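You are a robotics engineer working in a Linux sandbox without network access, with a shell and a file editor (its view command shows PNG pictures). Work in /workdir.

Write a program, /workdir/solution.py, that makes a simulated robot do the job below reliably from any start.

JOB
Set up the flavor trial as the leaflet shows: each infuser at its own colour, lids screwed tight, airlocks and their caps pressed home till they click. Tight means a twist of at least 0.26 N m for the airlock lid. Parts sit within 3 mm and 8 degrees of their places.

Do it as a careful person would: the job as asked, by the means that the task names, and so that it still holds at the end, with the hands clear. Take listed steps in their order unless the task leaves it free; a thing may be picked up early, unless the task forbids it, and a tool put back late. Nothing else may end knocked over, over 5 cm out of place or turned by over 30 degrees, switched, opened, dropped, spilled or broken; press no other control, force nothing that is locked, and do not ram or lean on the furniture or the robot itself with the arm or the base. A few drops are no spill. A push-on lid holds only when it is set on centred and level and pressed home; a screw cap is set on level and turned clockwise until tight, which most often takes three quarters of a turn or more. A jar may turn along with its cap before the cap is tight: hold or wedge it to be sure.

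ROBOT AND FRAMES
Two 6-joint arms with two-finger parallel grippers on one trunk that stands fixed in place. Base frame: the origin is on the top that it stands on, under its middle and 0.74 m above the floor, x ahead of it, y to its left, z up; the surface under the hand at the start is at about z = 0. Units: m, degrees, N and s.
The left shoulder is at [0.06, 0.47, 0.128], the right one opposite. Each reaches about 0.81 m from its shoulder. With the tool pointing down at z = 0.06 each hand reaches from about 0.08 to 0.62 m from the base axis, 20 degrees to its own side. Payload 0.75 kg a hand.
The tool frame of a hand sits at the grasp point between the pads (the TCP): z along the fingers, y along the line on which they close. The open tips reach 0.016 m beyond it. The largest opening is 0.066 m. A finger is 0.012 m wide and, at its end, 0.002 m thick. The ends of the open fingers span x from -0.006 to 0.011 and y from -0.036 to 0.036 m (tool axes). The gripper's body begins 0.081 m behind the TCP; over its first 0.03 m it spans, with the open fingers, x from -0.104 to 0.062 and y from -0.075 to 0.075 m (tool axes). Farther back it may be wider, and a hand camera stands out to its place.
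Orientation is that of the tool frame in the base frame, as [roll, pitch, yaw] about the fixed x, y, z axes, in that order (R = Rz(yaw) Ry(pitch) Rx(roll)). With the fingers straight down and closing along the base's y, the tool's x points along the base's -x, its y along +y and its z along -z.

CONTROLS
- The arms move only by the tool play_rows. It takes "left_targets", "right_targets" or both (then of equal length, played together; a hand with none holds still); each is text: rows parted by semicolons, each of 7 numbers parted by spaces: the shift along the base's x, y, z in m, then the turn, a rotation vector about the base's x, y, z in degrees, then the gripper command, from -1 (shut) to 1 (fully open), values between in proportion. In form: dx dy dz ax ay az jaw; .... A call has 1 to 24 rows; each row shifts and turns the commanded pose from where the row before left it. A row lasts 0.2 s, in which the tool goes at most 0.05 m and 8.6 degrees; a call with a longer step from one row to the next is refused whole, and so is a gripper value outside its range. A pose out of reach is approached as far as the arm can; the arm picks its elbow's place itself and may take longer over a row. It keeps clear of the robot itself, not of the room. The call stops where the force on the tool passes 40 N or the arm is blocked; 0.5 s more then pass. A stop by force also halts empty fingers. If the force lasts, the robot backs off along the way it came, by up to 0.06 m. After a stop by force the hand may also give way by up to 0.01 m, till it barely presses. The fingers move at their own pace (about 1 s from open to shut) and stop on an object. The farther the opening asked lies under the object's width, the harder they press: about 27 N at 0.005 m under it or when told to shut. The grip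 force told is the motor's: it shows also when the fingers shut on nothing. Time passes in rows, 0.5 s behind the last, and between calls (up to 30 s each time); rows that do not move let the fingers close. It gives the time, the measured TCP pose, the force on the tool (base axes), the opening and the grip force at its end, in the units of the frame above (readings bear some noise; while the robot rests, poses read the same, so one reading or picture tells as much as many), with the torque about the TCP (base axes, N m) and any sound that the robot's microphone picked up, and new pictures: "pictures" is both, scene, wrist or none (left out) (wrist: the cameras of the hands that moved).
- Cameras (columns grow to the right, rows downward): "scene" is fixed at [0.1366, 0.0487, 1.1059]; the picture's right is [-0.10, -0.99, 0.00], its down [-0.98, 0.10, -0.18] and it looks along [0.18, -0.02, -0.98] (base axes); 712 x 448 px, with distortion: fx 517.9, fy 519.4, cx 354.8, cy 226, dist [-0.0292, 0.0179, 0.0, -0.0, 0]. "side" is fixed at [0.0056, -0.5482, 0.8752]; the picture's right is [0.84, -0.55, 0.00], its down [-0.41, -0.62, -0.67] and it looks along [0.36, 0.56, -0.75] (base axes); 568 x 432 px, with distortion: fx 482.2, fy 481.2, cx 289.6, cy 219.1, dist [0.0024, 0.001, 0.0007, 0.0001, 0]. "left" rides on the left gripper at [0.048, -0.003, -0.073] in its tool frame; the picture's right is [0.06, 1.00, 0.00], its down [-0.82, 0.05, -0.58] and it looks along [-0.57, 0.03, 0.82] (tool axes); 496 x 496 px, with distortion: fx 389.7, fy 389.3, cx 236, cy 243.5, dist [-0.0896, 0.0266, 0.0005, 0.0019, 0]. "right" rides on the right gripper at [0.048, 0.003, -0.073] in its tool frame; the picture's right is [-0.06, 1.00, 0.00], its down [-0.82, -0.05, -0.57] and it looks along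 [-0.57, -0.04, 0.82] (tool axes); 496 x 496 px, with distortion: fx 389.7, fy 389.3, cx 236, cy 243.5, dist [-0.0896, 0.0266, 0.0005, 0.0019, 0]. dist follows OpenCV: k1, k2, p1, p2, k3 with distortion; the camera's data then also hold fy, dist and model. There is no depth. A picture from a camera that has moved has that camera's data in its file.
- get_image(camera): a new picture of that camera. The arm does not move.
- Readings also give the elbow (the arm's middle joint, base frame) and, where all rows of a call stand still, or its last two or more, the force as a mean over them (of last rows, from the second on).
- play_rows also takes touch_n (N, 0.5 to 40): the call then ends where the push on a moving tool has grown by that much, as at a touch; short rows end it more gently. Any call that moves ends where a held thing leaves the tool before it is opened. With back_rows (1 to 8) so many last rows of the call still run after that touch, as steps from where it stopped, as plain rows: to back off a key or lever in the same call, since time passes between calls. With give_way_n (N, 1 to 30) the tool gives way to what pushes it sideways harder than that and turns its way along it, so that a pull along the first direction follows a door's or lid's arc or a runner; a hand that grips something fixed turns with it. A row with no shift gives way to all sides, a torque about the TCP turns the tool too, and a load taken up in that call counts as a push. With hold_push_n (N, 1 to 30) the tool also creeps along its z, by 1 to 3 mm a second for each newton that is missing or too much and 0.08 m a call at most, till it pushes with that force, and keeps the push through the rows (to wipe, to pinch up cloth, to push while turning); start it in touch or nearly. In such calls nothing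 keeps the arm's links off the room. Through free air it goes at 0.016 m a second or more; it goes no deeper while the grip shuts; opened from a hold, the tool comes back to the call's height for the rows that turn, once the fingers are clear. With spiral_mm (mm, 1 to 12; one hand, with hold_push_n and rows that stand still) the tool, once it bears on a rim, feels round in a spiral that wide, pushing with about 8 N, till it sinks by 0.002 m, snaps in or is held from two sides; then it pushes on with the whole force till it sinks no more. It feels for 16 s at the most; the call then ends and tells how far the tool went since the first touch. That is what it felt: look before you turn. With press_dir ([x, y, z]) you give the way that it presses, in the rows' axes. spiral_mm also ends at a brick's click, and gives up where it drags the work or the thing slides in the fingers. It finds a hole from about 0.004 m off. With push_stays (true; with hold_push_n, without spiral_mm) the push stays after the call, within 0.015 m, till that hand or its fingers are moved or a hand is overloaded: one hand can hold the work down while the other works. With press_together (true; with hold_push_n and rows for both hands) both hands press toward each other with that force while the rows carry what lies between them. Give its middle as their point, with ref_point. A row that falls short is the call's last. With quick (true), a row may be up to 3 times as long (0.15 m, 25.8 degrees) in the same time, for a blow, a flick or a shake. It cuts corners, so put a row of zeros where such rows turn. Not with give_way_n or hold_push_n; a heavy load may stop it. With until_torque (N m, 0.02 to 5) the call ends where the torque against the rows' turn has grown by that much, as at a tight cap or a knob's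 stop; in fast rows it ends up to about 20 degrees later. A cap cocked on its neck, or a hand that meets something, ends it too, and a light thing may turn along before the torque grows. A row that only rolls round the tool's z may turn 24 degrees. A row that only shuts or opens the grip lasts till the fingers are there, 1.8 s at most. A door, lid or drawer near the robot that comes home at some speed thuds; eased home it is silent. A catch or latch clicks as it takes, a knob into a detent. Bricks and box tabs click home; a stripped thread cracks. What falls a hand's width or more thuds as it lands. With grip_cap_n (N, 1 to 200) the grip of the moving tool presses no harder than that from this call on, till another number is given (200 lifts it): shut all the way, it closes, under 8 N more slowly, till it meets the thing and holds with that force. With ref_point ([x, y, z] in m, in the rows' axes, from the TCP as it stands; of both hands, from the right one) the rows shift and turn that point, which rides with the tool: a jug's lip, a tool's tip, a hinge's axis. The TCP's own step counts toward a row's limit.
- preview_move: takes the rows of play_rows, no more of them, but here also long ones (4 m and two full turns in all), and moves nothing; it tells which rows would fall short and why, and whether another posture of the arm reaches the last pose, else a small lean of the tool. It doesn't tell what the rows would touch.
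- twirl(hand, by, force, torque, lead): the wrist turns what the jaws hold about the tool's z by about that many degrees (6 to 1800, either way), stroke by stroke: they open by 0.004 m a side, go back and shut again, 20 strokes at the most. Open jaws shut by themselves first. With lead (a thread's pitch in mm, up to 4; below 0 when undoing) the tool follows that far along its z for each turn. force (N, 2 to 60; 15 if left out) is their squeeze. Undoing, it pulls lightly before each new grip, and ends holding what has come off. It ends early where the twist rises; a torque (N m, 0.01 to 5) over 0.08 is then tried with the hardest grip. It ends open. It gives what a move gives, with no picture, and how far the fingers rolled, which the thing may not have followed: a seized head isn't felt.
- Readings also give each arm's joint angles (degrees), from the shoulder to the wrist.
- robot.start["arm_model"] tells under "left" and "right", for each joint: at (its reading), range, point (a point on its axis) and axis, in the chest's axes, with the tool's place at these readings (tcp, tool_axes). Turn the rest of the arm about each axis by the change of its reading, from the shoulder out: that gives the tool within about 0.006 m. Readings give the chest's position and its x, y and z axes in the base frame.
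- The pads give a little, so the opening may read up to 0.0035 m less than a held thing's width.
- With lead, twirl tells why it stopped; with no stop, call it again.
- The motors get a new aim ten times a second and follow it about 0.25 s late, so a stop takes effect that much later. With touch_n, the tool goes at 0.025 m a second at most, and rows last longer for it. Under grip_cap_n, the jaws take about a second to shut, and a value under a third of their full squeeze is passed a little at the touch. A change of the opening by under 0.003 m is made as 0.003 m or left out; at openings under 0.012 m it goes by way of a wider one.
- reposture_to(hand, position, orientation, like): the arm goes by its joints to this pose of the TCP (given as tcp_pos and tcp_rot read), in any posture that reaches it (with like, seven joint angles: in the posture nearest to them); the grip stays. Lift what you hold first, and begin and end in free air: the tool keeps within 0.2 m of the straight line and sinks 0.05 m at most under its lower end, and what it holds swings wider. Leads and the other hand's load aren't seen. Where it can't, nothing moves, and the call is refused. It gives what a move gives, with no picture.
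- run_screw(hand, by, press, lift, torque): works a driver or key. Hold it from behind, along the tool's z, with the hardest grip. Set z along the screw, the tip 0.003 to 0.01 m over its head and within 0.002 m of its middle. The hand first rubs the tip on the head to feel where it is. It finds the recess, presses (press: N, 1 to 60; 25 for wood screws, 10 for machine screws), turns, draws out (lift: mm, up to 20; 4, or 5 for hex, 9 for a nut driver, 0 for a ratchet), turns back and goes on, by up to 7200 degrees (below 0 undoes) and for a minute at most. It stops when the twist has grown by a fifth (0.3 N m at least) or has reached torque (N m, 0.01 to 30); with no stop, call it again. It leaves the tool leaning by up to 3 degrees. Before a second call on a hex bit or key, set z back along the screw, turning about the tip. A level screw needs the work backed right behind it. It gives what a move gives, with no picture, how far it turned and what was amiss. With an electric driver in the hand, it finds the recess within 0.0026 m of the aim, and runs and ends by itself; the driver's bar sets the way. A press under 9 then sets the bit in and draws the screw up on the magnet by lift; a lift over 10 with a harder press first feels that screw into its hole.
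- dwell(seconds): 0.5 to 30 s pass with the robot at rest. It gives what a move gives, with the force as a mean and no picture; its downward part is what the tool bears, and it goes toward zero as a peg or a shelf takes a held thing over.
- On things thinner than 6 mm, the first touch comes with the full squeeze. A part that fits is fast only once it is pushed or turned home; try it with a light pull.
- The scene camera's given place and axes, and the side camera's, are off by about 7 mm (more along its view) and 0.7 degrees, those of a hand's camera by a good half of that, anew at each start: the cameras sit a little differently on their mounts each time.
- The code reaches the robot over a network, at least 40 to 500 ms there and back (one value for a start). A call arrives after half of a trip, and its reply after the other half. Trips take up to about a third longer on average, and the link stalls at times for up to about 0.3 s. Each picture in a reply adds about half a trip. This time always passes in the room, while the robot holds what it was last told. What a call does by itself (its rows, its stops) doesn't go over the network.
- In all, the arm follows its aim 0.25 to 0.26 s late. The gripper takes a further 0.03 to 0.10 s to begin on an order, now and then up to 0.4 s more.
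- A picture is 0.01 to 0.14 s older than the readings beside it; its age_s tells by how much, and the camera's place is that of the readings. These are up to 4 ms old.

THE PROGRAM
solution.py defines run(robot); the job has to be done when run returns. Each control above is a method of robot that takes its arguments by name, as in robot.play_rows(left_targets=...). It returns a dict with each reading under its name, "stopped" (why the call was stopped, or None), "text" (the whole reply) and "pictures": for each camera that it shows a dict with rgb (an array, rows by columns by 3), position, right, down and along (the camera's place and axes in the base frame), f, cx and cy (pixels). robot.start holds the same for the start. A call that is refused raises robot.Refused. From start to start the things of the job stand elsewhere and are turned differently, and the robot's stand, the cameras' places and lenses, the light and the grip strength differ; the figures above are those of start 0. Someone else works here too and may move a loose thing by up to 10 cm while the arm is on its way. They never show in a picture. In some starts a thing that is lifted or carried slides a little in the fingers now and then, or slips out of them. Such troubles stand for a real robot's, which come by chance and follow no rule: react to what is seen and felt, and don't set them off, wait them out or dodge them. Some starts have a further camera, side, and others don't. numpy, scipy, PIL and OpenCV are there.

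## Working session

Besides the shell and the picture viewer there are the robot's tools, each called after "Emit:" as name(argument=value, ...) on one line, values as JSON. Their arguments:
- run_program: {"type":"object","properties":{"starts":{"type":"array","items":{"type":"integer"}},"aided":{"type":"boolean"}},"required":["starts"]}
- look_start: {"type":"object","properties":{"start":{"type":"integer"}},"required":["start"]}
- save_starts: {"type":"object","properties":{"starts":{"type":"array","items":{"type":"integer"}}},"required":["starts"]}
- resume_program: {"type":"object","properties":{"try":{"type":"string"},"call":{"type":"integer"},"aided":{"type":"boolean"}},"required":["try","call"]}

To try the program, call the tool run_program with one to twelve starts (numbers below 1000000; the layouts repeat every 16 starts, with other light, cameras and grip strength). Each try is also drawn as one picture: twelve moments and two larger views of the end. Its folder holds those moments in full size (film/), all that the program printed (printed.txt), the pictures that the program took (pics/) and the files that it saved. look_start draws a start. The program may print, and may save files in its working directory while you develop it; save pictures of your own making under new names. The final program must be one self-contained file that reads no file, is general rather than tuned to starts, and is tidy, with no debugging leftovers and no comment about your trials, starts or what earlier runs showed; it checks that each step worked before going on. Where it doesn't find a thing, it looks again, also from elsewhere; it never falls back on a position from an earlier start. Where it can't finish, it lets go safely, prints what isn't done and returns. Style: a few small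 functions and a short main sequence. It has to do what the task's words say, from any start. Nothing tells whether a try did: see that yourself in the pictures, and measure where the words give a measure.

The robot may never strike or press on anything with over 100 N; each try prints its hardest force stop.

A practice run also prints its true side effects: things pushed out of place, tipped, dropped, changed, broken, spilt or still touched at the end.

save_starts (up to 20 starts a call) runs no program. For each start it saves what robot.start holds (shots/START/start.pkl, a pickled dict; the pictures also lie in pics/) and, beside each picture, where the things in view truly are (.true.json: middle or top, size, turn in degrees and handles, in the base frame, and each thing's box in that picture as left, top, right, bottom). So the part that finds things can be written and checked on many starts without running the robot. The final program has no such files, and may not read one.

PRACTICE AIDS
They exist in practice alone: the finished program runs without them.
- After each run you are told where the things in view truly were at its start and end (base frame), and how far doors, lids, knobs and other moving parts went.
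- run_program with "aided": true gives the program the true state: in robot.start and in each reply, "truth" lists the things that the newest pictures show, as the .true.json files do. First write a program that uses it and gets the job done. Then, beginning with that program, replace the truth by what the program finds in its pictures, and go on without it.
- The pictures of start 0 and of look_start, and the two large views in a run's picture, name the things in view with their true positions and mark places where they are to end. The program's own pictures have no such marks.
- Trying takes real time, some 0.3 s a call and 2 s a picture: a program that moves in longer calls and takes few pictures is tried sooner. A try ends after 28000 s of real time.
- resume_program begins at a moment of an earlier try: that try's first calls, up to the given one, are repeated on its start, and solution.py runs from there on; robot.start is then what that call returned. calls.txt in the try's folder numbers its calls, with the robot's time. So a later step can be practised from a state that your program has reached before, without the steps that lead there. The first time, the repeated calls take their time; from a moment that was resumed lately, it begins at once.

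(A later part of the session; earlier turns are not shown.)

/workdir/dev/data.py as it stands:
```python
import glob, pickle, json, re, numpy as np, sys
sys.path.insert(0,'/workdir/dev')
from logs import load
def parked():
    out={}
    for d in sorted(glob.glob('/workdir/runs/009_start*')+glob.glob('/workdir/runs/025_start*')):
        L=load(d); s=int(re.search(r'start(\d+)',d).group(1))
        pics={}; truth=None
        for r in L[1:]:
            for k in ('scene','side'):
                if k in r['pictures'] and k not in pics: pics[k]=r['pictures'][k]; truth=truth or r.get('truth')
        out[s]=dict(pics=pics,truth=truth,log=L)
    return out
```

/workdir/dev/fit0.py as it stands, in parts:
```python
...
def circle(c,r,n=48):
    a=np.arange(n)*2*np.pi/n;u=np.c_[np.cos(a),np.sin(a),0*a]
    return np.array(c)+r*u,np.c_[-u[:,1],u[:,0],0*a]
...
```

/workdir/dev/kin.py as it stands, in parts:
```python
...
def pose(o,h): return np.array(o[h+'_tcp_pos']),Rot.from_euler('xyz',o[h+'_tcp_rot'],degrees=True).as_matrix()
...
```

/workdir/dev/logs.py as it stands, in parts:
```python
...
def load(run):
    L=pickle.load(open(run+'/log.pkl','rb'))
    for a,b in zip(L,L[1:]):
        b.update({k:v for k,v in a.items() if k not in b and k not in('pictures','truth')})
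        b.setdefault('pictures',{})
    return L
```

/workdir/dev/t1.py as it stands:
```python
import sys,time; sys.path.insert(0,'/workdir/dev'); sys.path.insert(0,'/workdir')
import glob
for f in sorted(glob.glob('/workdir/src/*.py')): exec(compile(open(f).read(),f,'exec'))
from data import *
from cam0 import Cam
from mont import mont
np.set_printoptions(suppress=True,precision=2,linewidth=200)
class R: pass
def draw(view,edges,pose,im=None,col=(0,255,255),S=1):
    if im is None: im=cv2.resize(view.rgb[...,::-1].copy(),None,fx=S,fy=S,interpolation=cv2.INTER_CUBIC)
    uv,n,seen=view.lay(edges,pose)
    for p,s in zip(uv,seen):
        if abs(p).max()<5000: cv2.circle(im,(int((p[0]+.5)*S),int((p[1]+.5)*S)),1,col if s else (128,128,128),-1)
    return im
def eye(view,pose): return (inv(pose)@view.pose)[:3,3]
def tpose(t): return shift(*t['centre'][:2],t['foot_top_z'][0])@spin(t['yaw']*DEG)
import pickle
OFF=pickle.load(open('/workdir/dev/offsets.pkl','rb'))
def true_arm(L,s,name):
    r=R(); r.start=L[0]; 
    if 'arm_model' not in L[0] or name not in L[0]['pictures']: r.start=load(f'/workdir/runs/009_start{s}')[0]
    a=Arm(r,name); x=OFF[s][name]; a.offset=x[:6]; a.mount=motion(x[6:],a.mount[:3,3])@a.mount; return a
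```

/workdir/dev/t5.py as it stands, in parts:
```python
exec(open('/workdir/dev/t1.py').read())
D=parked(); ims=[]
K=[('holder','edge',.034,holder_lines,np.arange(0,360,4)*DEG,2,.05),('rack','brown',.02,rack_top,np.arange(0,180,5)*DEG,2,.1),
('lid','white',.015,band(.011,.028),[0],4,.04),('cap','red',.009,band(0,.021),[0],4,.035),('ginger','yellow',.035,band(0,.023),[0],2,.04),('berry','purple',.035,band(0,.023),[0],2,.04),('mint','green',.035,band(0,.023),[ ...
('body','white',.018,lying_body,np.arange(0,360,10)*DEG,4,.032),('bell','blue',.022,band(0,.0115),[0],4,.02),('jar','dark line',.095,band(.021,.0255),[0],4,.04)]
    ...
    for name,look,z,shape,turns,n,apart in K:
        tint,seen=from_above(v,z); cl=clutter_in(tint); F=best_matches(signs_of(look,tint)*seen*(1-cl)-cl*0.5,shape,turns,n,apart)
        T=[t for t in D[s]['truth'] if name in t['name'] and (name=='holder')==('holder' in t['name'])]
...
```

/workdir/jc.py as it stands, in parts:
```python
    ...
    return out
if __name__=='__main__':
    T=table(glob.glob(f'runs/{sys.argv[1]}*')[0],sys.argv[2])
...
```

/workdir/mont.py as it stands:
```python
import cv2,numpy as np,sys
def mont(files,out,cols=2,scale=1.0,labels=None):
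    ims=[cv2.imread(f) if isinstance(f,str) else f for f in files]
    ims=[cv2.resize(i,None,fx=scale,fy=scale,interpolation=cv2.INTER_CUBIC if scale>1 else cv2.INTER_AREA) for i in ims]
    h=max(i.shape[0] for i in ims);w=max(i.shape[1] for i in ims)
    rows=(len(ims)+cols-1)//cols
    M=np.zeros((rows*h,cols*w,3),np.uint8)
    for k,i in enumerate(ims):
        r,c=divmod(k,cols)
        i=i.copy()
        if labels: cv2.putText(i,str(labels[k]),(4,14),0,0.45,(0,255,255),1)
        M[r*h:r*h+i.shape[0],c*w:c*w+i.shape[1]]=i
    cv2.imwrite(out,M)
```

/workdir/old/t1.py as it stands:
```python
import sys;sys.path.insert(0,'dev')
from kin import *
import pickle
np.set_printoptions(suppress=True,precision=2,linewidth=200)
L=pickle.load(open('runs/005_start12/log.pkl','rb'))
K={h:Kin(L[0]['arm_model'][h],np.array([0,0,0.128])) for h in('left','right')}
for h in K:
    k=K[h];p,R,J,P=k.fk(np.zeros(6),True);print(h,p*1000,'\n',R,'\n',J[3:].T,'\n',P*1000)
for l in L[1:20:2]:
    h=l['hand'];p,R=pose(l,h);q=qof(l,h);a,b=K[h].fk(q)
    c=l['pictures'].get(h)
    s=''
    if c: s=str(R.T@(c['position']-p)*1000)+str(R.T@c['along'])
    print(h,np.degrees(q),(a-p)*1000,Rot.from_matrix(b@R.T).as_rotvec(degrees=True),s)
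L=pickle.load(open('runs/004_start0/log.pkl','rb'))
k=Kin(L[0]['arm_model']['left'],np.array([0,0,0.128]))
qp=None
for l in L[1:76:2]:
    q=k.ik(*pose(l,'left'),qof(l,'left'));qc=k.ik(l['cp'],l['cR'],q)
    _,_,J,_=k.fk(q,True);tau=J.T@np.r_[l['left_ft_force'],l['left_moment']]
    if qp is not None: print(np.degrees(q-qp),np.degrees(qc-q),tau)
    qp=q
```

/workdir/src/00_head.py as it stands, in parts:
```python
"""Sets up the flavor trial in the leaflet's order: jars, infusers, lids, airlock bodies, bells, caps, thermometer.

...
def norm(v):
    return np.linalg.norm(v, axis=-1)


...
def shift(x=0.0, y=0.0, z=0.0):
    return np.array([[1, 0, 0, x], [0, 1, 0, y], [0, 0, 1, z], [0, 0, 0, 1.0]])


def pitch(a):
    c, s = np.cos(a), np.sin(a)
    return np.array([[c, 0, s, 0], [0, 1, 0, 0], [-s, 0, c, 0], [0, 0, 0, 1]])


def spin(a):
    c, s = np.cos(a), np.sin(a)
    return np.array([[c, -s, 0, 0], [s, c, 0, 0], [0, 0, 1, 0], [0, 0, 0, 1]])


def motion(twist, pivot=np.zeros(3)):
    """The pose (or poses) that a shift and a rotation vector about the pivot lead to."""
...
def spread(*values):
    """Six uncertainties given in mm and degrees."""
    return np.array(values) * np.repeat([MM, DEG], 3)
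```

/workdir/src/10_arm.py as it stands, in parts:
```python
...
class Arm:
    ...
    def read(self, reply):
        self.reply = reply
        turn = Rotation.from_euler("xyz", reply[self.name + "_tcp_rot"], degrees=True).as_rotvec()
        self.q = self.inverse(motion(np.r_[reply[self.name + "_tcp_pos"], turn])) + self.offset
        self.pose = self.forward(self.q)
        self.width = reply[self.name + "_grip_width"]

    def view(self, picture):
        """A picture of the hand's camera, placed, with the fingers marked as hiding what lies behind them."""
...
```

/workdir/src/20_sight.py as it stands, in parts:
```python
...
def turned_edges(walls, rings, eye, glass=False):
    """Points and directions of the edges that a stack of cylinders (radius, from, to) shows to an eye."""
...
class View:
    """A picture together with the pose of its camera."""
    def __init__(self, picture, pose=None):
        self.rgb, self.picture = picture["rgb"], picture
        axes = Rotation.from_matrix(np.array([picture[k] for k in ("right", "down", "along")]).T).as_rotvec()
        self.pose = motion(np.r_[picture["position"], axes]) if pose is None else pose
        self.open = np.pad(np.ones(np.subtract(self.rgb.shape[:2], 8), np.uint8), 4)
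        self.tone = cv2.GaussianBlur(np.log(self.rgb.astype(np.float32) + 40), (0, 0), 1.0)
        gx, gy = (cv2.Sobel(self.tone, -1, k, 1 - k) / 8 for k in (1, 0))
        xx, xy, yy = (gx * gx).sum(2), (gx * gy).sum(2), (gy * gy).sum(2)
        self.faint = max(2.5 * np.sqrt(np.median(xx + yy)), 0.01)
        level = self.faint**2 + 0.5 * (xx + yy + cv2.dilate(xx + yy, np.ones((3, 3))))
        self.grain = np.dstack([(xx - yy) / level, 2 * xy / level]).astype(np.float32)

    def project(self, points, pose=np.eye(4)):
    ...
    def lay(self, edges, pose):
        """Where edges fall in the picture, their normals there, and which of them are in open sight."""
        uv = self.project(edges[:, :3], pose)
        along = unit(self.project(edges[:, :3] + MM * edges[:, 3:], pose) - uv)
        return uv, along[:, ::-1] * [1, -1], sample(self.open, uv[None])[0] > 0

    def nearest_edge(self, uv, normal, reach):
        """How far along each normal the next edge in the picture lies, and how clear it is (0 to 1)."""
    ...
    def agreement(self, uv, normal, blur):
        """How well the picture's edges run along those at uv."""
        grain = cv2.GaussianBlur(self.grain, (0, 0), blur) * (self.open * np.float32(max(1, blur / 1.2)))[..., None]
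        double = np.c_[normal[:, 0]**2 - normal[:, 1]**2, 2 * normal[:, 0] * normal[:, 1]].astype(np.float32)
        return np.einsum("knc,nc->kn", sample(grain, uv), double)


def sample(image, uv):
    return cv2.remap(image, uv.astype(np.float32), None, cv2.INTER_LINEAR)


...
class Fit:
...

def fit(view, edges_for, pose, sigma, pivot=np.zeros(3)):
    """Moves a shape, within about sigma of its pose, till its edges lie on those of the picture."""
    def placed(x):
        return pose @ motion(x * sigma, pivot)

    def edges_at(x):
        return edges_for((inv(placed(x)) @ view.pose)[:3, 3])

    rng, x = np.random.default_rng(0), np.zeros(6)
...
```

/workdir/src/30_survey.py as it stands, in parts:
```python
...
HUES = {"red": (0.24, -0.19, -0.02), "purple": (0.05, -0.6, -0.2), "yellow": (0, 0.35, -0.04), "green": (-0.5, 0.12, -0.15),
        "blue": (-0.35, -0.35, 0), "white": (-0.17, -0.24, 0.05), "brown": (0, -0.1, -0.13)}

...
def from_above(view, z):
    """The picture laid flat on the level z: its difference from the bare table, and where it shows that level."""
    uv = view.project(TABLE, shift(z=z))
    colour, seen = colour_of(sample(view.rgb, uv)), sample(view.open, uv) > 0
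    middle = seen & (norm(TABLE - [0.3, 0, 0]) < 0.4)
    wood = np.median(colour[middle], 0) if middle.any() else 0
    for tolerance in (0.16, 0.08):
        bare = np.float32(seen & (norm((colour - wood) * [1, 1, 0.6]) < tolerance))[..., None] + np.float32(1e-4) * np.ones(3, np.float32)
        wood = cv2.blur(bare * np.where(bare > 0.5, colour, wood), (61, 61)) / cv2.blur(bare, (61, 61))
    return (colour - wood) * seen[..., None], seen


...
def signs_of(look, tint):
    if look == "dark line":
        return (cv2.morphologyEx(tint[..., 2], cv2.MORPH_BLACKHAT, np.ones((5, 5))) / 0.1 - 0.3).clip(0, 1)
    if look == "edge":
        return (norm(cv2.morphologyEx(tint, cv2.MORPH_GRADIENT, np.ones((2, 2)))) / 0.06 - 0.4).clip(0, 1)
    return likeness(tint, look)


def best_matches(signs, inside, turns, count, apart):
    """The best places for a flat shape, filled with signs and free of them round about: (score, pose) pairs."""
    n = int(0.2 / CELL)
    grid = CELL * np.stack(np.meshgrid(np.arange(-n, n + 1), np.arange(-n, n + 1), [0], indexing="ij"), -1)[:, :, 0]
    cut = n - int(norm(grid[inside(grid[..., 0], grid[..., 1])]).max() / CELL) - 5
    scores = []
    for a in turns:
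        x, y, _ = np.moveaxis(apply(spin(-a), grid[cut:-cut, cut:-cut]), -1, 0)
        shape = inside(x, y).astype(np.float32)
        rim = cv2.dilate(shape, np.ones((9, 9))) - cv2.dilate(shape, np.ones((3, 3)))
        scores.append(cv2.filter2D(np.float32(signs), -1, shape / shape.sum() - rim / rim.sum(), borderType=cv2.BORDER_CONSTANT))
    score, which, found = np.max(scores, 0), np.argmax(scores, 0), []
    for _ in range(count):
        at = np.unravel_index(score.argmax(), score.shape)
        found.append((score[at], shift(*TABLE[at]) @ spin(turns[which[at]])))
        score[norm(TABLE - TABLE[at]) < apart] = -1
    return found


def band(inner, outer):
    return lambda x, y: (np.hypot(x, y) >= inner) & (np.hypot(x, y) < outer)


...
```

View /workdir/v/a.png

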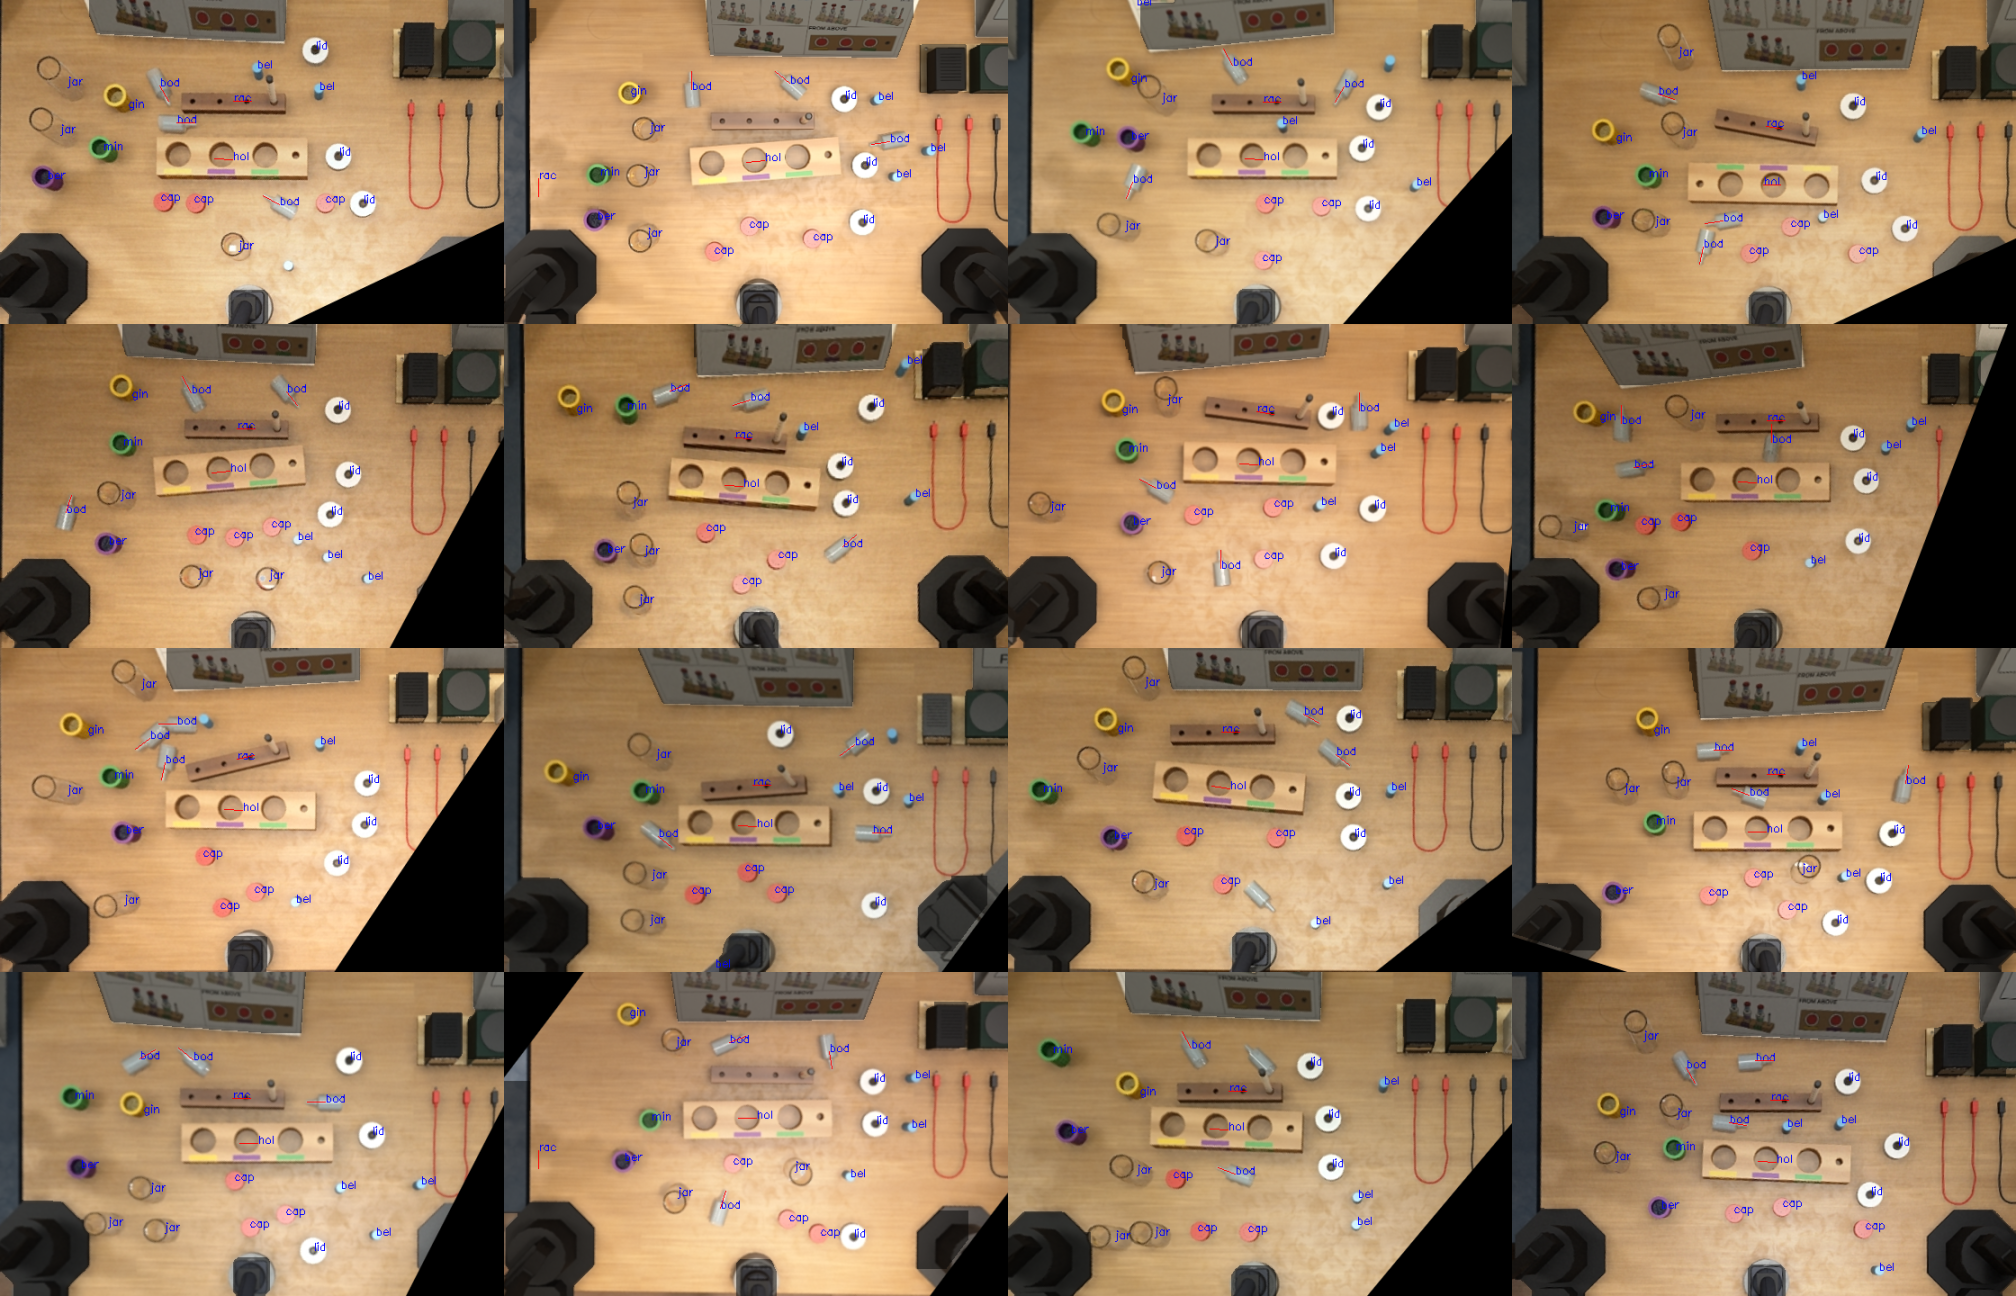

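```bash
cd /workdir; python3 - <<'EOF'
s=open('src/30_survey.py').read()
s=s.replace("for tolerance in (0.16, 0.08):","for tolerance in (0.14, 0.07, 0.05):")
s=s.replace('''def best_matches(signs, inside, turns, count, apart):''','''def best_matches(signs, against, inside, turns, count, apart):''')
s=s.replace('''        scores.append(cv2.filter2D(np.float32(signs), -1, shape / shape.sum() - rim / rim.sum(), borderType=cv2.BORDER_CONSTANT))
''','''        scores.append(cv2.filter2D(np.float32(signs), -1, shape / shape.sum(), borderType=cv2.BORDER_CONSTANT)
                      - cv2.filter2D(np.float32(against), -1, rim / rim.sum()))
''')
s=s.replace('"brown": (0, -0.1, -0.13)','"brown": (0, -0.1, -0.1)')
open('src/30_survey.py','w').write(s)
s=open('dev/t5.py').read()
s=s.replace("F=best_matches(signs_of(look,tint)*seen*(1-cl)-cl*0.5,","cl=cv2.dilate(cl,np.ones((5,5)))|~seen; sg=signs_of(look,tint)*(1-cl); F=best_matches(sg,np.maximum(sg,0.5*cl),")
s=s.replace("('ginger','yellow',.035,band(0,.023)","('ginger','yellow',.042,band(.014,.025)")
open('dev/t5.py','w').write(s)
EOF
python3 dev/t5.py scene;python3 dev/t5.py side
```

```text
16 hol 0.52|0.37 e6  rac 0.61|0.35  lid 0.94|0.40 e4  cap 0.96|0.53 e5  gin 0.61|0.11 e4  ber 0.78|0.17 e10  min 0.84|0.05 e8  bod 0.80|0.65 e6  bel 0.78|0.52 e5  jar 0.75|0.29 e4 t4.9
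17 hol 0.63|0.43 e9  rac 0.53|0.33  lid 0.98|0.46 e11  cap 0.89|0.30 e9  gin 0.90|0.09 e8  ber 0.87|0.05 e7  min 0.95|0.00 e6  bod 0.83|0.60 e9  bel 0.91|0.39 e11  jar 0.69|0.30 e10 t4.8
18 hol 0.53|0.37 e6  rac 0.70|0.38  lid 0.95|0.54 e5  cap 0.97|0.34 e5  gin 0.67|0.09 e1  ber 0.76|0.05 e6  min 0.81|0.08 e6  bod 0.84|0.63 e2  bel 0.80|0.50 e4  jar 0.59|0.18 e4 t4.4
19 hol 0.67|0.44 e15  rac 0.70|0.37  lid 0.96|0.46 e15  cap 0.97|0.36 e14  gin 0.71|0.09 e16  ber 0.79|0.10 e12  min 0.88|0.00 e11  bod 0.82|0.63 e14  bel 0.78|0.41 e15  jar 0.71|0.28 e16 t4.3
20 hol 0.62|0.39 e10  rac 0.58|0.32  lid 0.97|0.57 e13  cap 0.97|0.31 e7  gin 0.70|0.13 e6  ber 0.83|0.04 e6  min 0.84|0.00 e4  bod 0.89|0.60 e8  bel 0.89|0.40 e14  jar 0.74|0.21 e11 t4.2
21 hol 0.49|0.31 e8  rac 0.58|0.33  lid 0.92|0.56 e2  cap 0.95|0.35 e1  gin 0.61|0.13 e5  ber 0.88|0.04 e3  min 0.79|0.03 e5  bod 0.78|0.67 e5  bel 0.69|0.61 e16  jar 0.75|0.32 e5 t4.3
22 hol 0.58|0.37 e10  rac 0.60|0.39  lid 0.91|0.46 e17  cap 0.77|0.34 e9  gin 0.77|0.12 e9  ber 0.92|0.07 e4  min 0.90|0.00 e8  bod 0.79|0.66 e16  bel 0.80|0.25 e23  jar 0.70|0.28 e10 t4.3
23 hol 0.56|0.38 e13  rac 0.62|0.36  lid 0.97|0.50 e14  cap 0.94|0.38 e11  gin 0.64|0.11 e11  ber 0.79|0.06 e13  min 0.86|0.00 e13  bod 0.64|0.58 e324  bel 0.94|0.63 e15  jar 0.69|0.14 e12 t4.8
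24 hol 0.61|0.41 e4  rac 0.64|0.37  lid 0.97|0.51 e6  cap 0.97|0.34 e6  gin 0.66|0.13 e9  ber 0.82|0.05 e11  min 0.84|0.07 e11  bod 0.71|0.65 e5  bel 0.70|0.41 e9  jar 0.71|0.17 e6 t4.8
25 hol 0.53|0.37 e8  rac 0.63|0.31  lid 0.85|0.52 e8  cap 0.97|0.42 e14  gin 0.66|0.12 e18  ber 0.72|0.21 e23  min 0.77|0.10 e19  bod 0.86|0.63 e17  bel 0.81|0.43 e10  jar 0.62|0.20 e13 t4.9
26 hol 0.59|0.37 e14  rac 0.64|0.34  lid 0.95|0.49 e13  cap 0.95|0.33 e17  gin 0.67|0.10 e22  ber 0.76|0.08 e23  min 0.78|0.14 e27  bod 0.78|0.66 e16  bel 0.87|0.42 e14  jar 0.75|0.30 e17 t4.8
27 hol 0.52|0.34 e11  rac 0.72|0.36  lid 0.97|0.54 e9  cap 0.78|0.36 e6  gin 0.75|0.18 e11  ber 0.92|0.06 e5  min 0.99|0.00 e6  bod 0.75|0.62 e12  bel 0.85|0.26 e7  jar 0.63|0.30 e11 t4.8
28 hol 0.53|0.36 e8  rac 0.65|0.37  lid 0.85|0.55 e9  cap 0.98|0.36 e7  gin 0.73|0.11 e11  ber 0.74|0.09 e12  min 0.75|0.10 e14  bod 0.89|0.66 e11  bel 0.96|0.42 e11  jar 0.20|0.19 e7 t4.9
29 hol 0.52|0.35 e3  rac 0.58|0.32  lid 0.94|0.46 e6  cap 0.95|0.36 e4  gin 0.92|0.09 e10  ber 0.93|0.12 e4  min 0.99|0.00 e5  bod 0.77|0.57 e7  bel 0.86|0.43 e10  jar 0.55|0.27 e9 t5.0
30 hol 0.61|0.37 e16  rac 0.66|0.36  lid 0.94|0.41 e15  cap 0.94|0.47 e18  gin 0.68|0.09 e18  ber 0.73|0.18 e23  min 0.70|0.31 e25  bod 0.80|0.69 e17  bel 0.88|0.34 e14  jar 0.39|0.21 e20 t5.0
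31 hol 0.65|0.41 e13  rac 0.75|0.39  lid 0.97|0.54 e12  cap 0.97|0.34 e11  gin 0.78|0.11 e17  ber 0.95|0.05 e12  min 0.97|0.00 e13  bod 0.88|0.61 e15  bel 0.98|0.27 e12  jar 0.64|0.31 e22 t5.0
16 hol 0.42|0.32 e4  rac 0.49|0.34  lid 0.65|0.45 e21  cap 0.91|0.53 e9  gin 0.66|0.16 e5  ber 0.77|0.21 e12  min 0.81|0.22 e15  bod 0.72|0.71 e14  bel 0.76|0.72 e396  jar 0.36|0.25 e12 t4.8
17 hol 0.40|0.27 e14  rac 0.46|0.31  lid 0.65|0.56 e13  cap 0.97|0.43 e10  gin 0.66|0.15 e16  ber 0.29|0.19 e505  min 0.92|0.00 e14  bod 0.76|0.75 e18  bel 0.71|0.69 e29  jar 0.77|0.31 e12 t4.8
18 hol 0.44|0.32 e6  rac 0.66|0.38  lid 0.94|0.53 e8  cap 0.96|0.70 e11  gin 0.57|0.39 e11  ber 0.75|0.42 e19  min 0.76|0.45 e21  bod 0.76|0.73 e12  bel 0.65|0.63 e14  jar 0.28|0.22 e201 t4.4
19 hol 0.22|0.18 e180  rac 0.38|0.28  lid 0.64|0.35 e7  cap 0.31|0.08 e12  gin 0.54|0.47 e9  ber 0.46|0.44 e284  min 0.00|0.00 e367  bod 0.64|0.60 e67  bel 0.67|0.56 e279  jar 0.18|0.16 e200 t4.3
20 hol 0.46|0.29 e6  rac 0.48|0.34  lid 0.93|0.66 e7  cap 0.88|0.66 e9  gin 0.50|0.50 e16  ber 0.74|0.39 e20  min 0.74|0.43 e21  bod 0.74|0.71 e16  bel 0.68|0.49 e111  jar 0.78|0.20 e6 t5.1
21 hol 0.44|0.27 e19  rac 0.47|0.34  lid 0.56|0.51 e79  cap 0.91|0.39 e14  gin 0.51|0.45 e15  ber 0.72|0.30 e9  min 0.76|0.39 e11  bod 0.52|0.40 e194  bel 0.45|0.44 e273  jar 0.27|0.21 e106 t4.9
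22 hol 0.20|0.20 e188  rac 0.37|0.26  lid 0.50|0.37 e12  cap 0.90|0.62 e14  gin 0.53|0.47 e16  ber 0.76|0.29 e18  min 0.75|0.40 e20  bod 0.52|0.48 e302  bel 0.40|0.39 e49  jar 0.18|0.17 e278 t5.1
23 hol 0.45|0.33 e3  rac 0.44|0.37  lid 0.70|0.53 e4  cap 0.84|0.57 e0  gin 0.69|0.08 e1  ber 0.77|0.30 e9  min 0.70|0.22 e7  bod 0.69|0.64 e19  bel 0.74|0.68 e27  jar 0.33|0.25 e365 t5.0
24 hol 0.52|0.33 e12  rac 0.52|0.36  lid 0.68|0.60 e27  cap 0.94|0.58 e18  gin 0.70|0.18 e15  ber 0.79|0.31 e24  min 0.83|0.33 e24  bod 0.66|0.60 e52  bel 0.74|0.62 e43  jar 0.29|0.19 e282 t5.1
25 hol 0.18|0.17 e336  rac 0.69|0.45  lid 0.54|0.35 e30  cap 0.03|0.03 e203  gin 0.11|0.11 e365  ber 0.15|0.09 e358  min 0.35|0.00 e347  bod 0.66|0.49 e482  bel 0.42|0.39 e148  jar 0.20|0.19 e106 t5.2
26 hol 0.47|0.32 e8  rac 0.58|0.33  lid 0.80|0.39 e6  cap 0.84|0.49 e4  gin 0.71|0.08 e4  ber 0.82|0.21 e9  min 0.83|0.11 e5  bod 0.71|0.70 e111  bel 0.69|0.65 e171  jar 0.34|0.32 e6 t5.1
27 hol 0.51|0.38 e6  rac 0.37|0.27  lid 0.89|0.57 e8  cap 0.76|0.59 e12  gin 0.55|0.45 e14  ber 0.64|0.10 e38  min 0.75|0.58 e24  bod 0.74|0.70 e128  bel 0.79|0.77 e18  jar 0.24|0.23 e43 t5.1
28 hol 0.30|0.23 e14  rac 0.51|0.44  lid 0.55|0.38 e186  cap 0.76|0.62 e16  gin 0.52|0.43 e25  ber 0.68|0.54 e33  min 0.70|0.51 e32  bod 0.55|0.45 e95  bel 0.69|0.58 e25  jar 0.34|0.20 e113 t5.2
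29 hol 0.37|0.24 e22  rac 0.60|0.34  lid 0.56|0.38 e271  cap 0.95|0.74 e15  gin 0.51|0.44 e17  ber 0.71|0.49 e10  min 0.75|0.37 e11  bod 0.42|0.38 e133  bel 0.58|0.53 e170  jar 0.19|0.16 e357 t5.1
30 hol 0.46|0.31 e7  rac 0.59|0.51  lid 0.85|0.47 e7  cap 0.92|0.67 e6  gin 0.54|0.39 e8  ber 0.70|0.53 e12  min 0.72|0.52 e13  bod 0.74|0.73 e126  bel 0.62|0.61 e52  jar 0.24|0.16 e95 t5.2
31 hol 0.07|0.06 e112  rac 0.10|0.01  lid 0.00|0.00 e301  cap 0.01|0.01 e576  gin 0.01|0.00 e936  ber 0.00|0.00 e652  min 0.00|0.00 e373  bod 0.00|0.00 e475  bel 0.00|0.00 e372  jar 0.25|0.18 e278 t5.0
```

```bash
cd /workdir; cat > dev/t7.py <<'EOF'
exec(open('/workdir/dev/t1.py').read())
SH={'jar':([(.0255,.006,.08)],[(.0215,.095),(.0248,.095)],True),
'infuser':([(.0185,0,.044),(.0239,.044,.047)],[(.0185,0),(.0239,.047),(.0239,.044),(.0172,.047)],False),
'lid':([(.0284,0,.017),(.010,.017,.022)],[(.0284,0),(.0284,.017),(.010,.017),(.010,.022)],False),
'body':([(.018,.023,.078),(.004,0,.015)],[(.018,.078),(.018,.023)],True),
'bell':([(.0105,0,.037)],[(.0105,0),(.0105,.037)],False),
'cap':([(.021,0,.012)],[(.021,0),(.021,.012)],False),
'thermometer':([(.006,.02,.118),(.007,.118,.128)],[(.007,.118),(.007,.128)],False)}
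def lying(xy,yaw): return shift(*xy,.018)@spin(yaw)@pitch(np.pi/2)@shift(z=-.039)
def pose_of(t):
    k=t['name'].split()[-1]
    return lying(t['centre'][:2],(t['yaw']-90)*DEG) if k=='body' else tpose(t)
if __name__=='__main__':
  ims={k:[] for k in SH}
  for s in (16,17,18,19,20,21,23,24):
    L=load(f'runs/009_start{s}')
    for name in('left','right'):
        a=true_arm(L,s,name)
        for rep in [x for x in L[1:] if name in x['pictures']]:
            a.read(rep); v=a.view(rep['pictures'][name])
            for t in L[0]['truth']:
                k=t['name'].split()[-1]
                if k not in SH or t['tilt']>100: continue
                P=pose_of(t); ef=lambda e:turned_edges(*SH[k][:2],e,SH[k][2]); E=ef(eye(v,P)); uv,n,seen=v.lay(E,P)
                if seen.mean()>.98: ims[k].append((norm(eye(v,P)-[0,0,.03]),v,P,ef))
  out=[]
  for k in SH:
    for d,v,P,ef in sorted(ims[k],key=lambda x:x[0])[:4]:
        f=fit(v,ef,P,spread(3,3,1,.5,.5,.5) if k!='body' else spread(1,3,3,3,.5,.1)); E=ef(eye(v,f.pose)); uv=v.lay(E,f.pose)[0]
        c=(uv.min(0)+uv.max(0))/2; h=(uv.max(0)-uv.min(0)).max()*.6; S=280/(2*h)
        M=np.array([[S,0,140-S*c[0]],[0,S,140-S*c[1]]]); im=cv2.warpAffine(v.rgb[...,::-1],M,(280,280),flags=cv2.INTER_CUBIC)
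        for p in uv@M[:,:2].T+M[:,2]: cv2.circle(im,(round(p[0]),round(p[1])),1,(0,255,0) if k!='infuser' else (0,0,255),-1)
        im=im[::-1,::-1].copy(); cv2.putText(im,'%.2f'%f.match,(3,15),0,.5,(255,0,0)); out.append(im)
  M=np.hstack([np.vstack(out[i:i+4]) for i in range(0,28,4)]); cv2.imwrite('v/a.png',M)
EOF
python3 dev/t7.py
```

```text
(no output)
```

View /workdir/v/a.png

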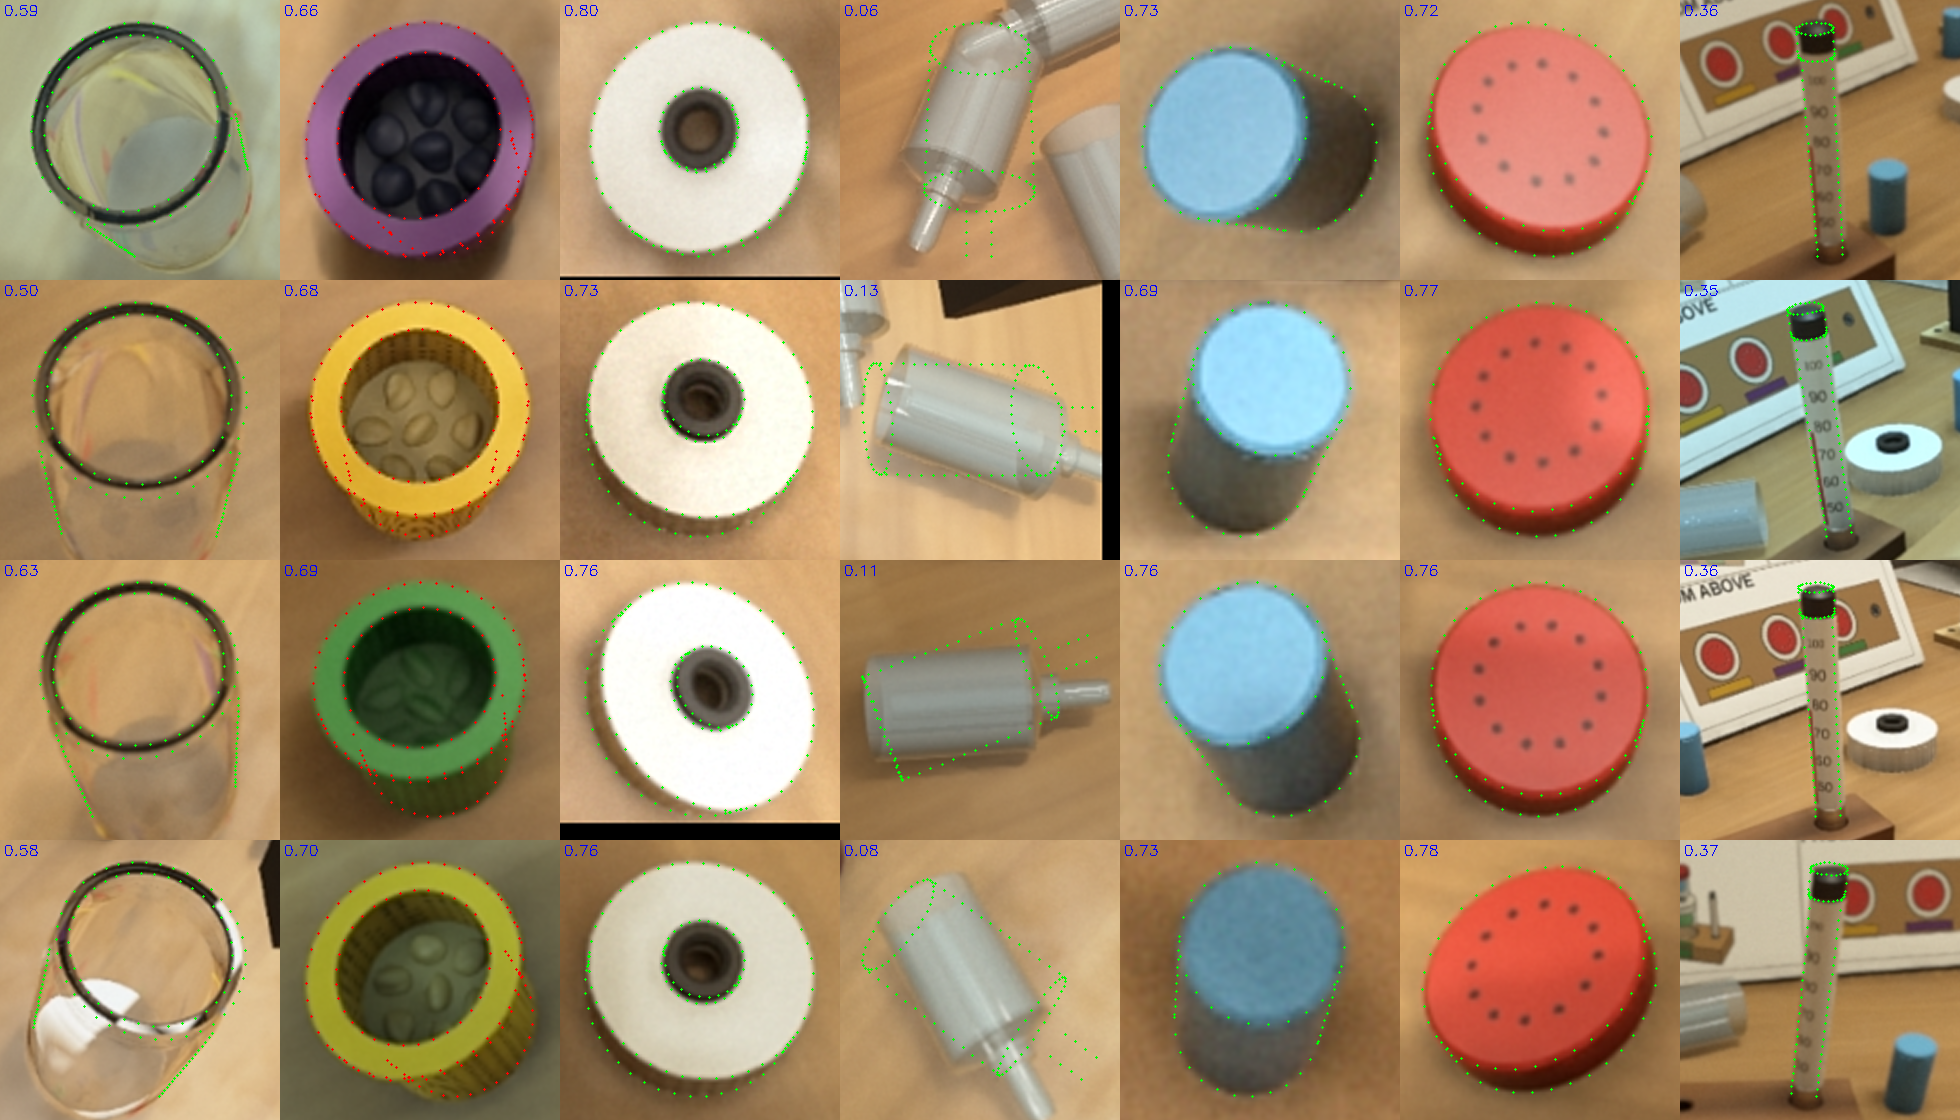

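```bash
cd /workdir; python3 - <<'EOF'
s=open('src/20_sight.py').read()
a=s.index('def fit(')
s=s[:a]+'''def fit(view, edges_for, pose, sigma, pivot=np.zeros(3), draws=4000):
    """Moves a shape, within about sigma of its pose, till its edges lie on those of the picture."""
    def placed(x):
        return pose @ motion(x * sigma, pivot)

    def laid(x):
        edges = edges_for((inv(placed(x)) @ view.pose)[:3, 3])
        return edges[:, :3], *view.lay(edges, placed(x))

    rng, x = np.random.default_rng(0), np.zeros(6)
    points, uv, normal, seen = laid(x)
    pixels = np.median(norm(view.project(points, placed(np.eye(6))) - uv), 1) + 1e-6
    cloud = np.vstack([x, rng.uniform(-2.5, 2.5, (draws, 6))])
    for blur in np.geomspace(np.clip(np.sort(pixels)[-2] / 8, 1.5, 5), 1.0, 5) if draws else ():
        score = view.agreement(view.project(points, placed(cloud)), normal, blur).mean(1) - 0.004 * (cloud**2).sum(1)
        best = cloud[np.argsort(-score)[:30]]
        cloud = np.vstack([best, np.repeat(best, 30, 0) + rng.normal(size=(900, 6)) * np.minimum(blur / pixels, 0.6)])
        x = best[0]
        points, uv, normal, seen = laid(x)
    for reach in (5, 4, 3, 2, 2):
        off, clear = view.nearest_edge(uv, normal, reach)
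        slopes = ((view.project(points, placed(x + 0.05 * np.eye(6))) - uv) * normal).sum(2).T / 0.05
        step = np.zeros(6)
        for _ in range(4):
            weight = 0.5 * seen * clear / (1 + (3 * (off - slopes @ step) / reach)**2)
            information = slopes.T @ (slopes * weight[:, None])
            step = np.linalg.solve(information + np.eye(6), slopes.T @ (weight * off) - x)
        x = x + step
        points, uv, normal, seen = laid(x)
    match = view.agreement(uv[None], normal, 0.6).sum() / max(seen.sum(), 12)
    return Fit(placed(x), match, seen.mean(), information / np.outer(sigma, sigma), shift(*-pivot))


'''
s=s.replace('''        grain = cv2.GaussianBlur(self.grain, (0, 0), blur) * (self.open * np.float32(max(1, blur / 1.2)))[..., None]
''','''        if blur not in self.blurred:
            self.blurred[blur] = cv2.GaussianBlur(self.grain, (0, 0), blur) * np.float32(max(1, blur / 1.2))
''').replace('''        return np.einsum("knc,nc->kn", sample(grain, uv), double)''','''        return np.einsum("knc,nc->kn", sample(self.blurred[blur], uv), double) * sample(self.open, uv)''')
s=s.replace("        self.grain = np.dstack([(xx - yy) / level, 2 * xy / level]).astype(np.float32)","        self.grain, self.blurred = np.dstack([(xx - yy) / level, 2 * xy / level]).astype(np.float32), {}")
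open('src/20_sight.py','w').write(s)
EOF
cat > dev/t8.py <<'EOF'
__name__='x'
exec(open('/workdir/dev/t7.py').read())
MODELS={'jar':(lambda p:([(p[0],.008,.075)],[(p[1],.095),(p[2],p[3])],True),[.0255,.0215,.0243,.095]),
'infuser':(lambda p:([(p[0],0,p[3]),(p[1],p[3],.047)],[(p[0],0),(p[1],.047),(p[1],p[3]),(p[2],.047)],False),[.0185,.0239,.0172,.044]),
'lid':(lambda p:([(p[0],0,p[1]),(p[2],p[1],.022)],[(p[0],0),(p[0],p[1]),(p[2],p[1]),(p[2],.022)],False),[.0284,.017,.010]),
'body':(lambda p:([(p[0],p[1],.078),(p[2],0.001,p[3])],[(p[0],.078),(p[0],p[1]),(p[2]*.7,0)],False),[.0175,.023,.004,.013]),
'bell':(lambda p:([(p[0],0,p[2])],[(p[0],0),(p[1],p[2])],False),[.0105,.0103,.037]),
'cap':(lambda p:([(p[0],0,p[2])],[(p[0],0),(p[1],p[2])],False),[.0208,.0205,.012]),
'thermometer':(lambda p:([(p[0],.02,p[2]),(p[1],p[2],p[3])],[(p[1],p[2]),(p[1],p[3])],False),[.006,.0065,.118,.126])}
obs={k:[] for k in SH}
for s in (16,17,18,19,20,21,23,24):
    L=load(f'runs/009_start{s}')
    for name in('left','right'):
        a=true_arm(L,s,name)
        for rep in [x for x in L[1:] if name in x['pictures']]:
            a.read(rep); v=a.view(rep['pictures'][name]); v0=(v.picture,v.pose)
            for t in L[0]['truth']:
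                k=t['name'].split()[-1]
                if k not in SH or t['tilt']>100: continue
                P=pose_of(t); E=turned_edges(*SH[k][:2],eye(v,P),SH[k][2]); uv,n,seen=v.lay(E,P)
                if seen.mean()>.98: obs[k].append((norm(eye(v,P)-[0,0,.03]),v0,P))
out=[]
for k in SH:
    mf,p=MODELS[k]; p=np.array(p); O=[]
    def ef(p): w,r,g=mf(p); return lambda e:turned_edges(w,r,e,g)
    sg=spread(3,3,.7,.5,.5,.5) if k not in('body','thermometer') else spread(.7,3,3,10,.5,.1) if k=='body' else spread(2,2,.7,1.5,1.5,.1); pv=np.array([0,0,.04 if k=='body' else 0])
    for d,v0,P in sorted(obs[k],key=lambda x:x[0])[:16]:
        v=View(*v0); f=fit(v,ef(p),P,sg,pv); Q=f.pose.copy(); Q[2,3]=P[2,3]; O.append((v,Q))
    sg=np.minimum(sg,spread(1,1,1,2,2,2)); sg[0 if k=='body' else 2]=.0002
    sc=lambda p:np.mean([fit(v,ef(p),Q,sg,pv,0).match for v,Q in O]); b=sc(p); b0=b
    for st in(.0005,.0005,.0002):
        for i in range(len(p)):
            for d in(st,-st):
                while True:
                    q=p.copy();q[i]+=d;c=sc(q)
                    if c>b+1e-4:p,b=q,c
                    else:break
    print(k,p*1000,round(b0,3),round(b,3))
    for v,Q in O[:4]:
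        f=fit(v,ef(p),Q,sg,pv,0); E=ef(p)(eye(v,f.pose)); uv=v.lay(E,f.pose)[0]
        c=(uv.min(0)+uv.max(0))/2; h=(uv.max(0)-uv.min(0)).max()*.6; S=280/(2*h)
        M=np.array([[S,0,140-S*c[0]],[0,S,140-S*c[1]]]); im=cv2.warpAffine(v.rgb[...,::-1],M,(280,280),flags=cv2.INTER_CUBIC)
        for u in uv@M[:,:2].T+M[:,2]: cv2.circle(im,(round(u[0]),round(u[1])),1,(0,255,0) if k!='infuser' else (0,0,255),-1)
        im=im[::-1,::-1].copy(); cv2.putText(im,'%.2f'%f.match,(3,15),0,.5,(255,0,0)); out.append(im)
M=np.hstack([np.vstack(out[i:i+4]) for i in range(0,28,4)]); cv2.imwrite('v/a.png',M)
EOF
time python3 dev/t8.py
```

```text
jar [26.3 21.2 24.1 95.7] 0.601 0.63
infuser [19.5 23.9 17.2 44. ] 0.694 0.716
lid [28.2 18.7 10. ] 0.742 0.752
body [17.2 26.   2.7 13.2] 0.295 0.365
bell [10.2 10.3 37.6] 0.742 0.751
cap [21.3 20.7 11.3] 0.728 0.745
thermometer [  7.    6.5 118.  126. ] 0.415 0.466
real	0m32.698s
user	0m32.041s
sys	0m0.865s
```

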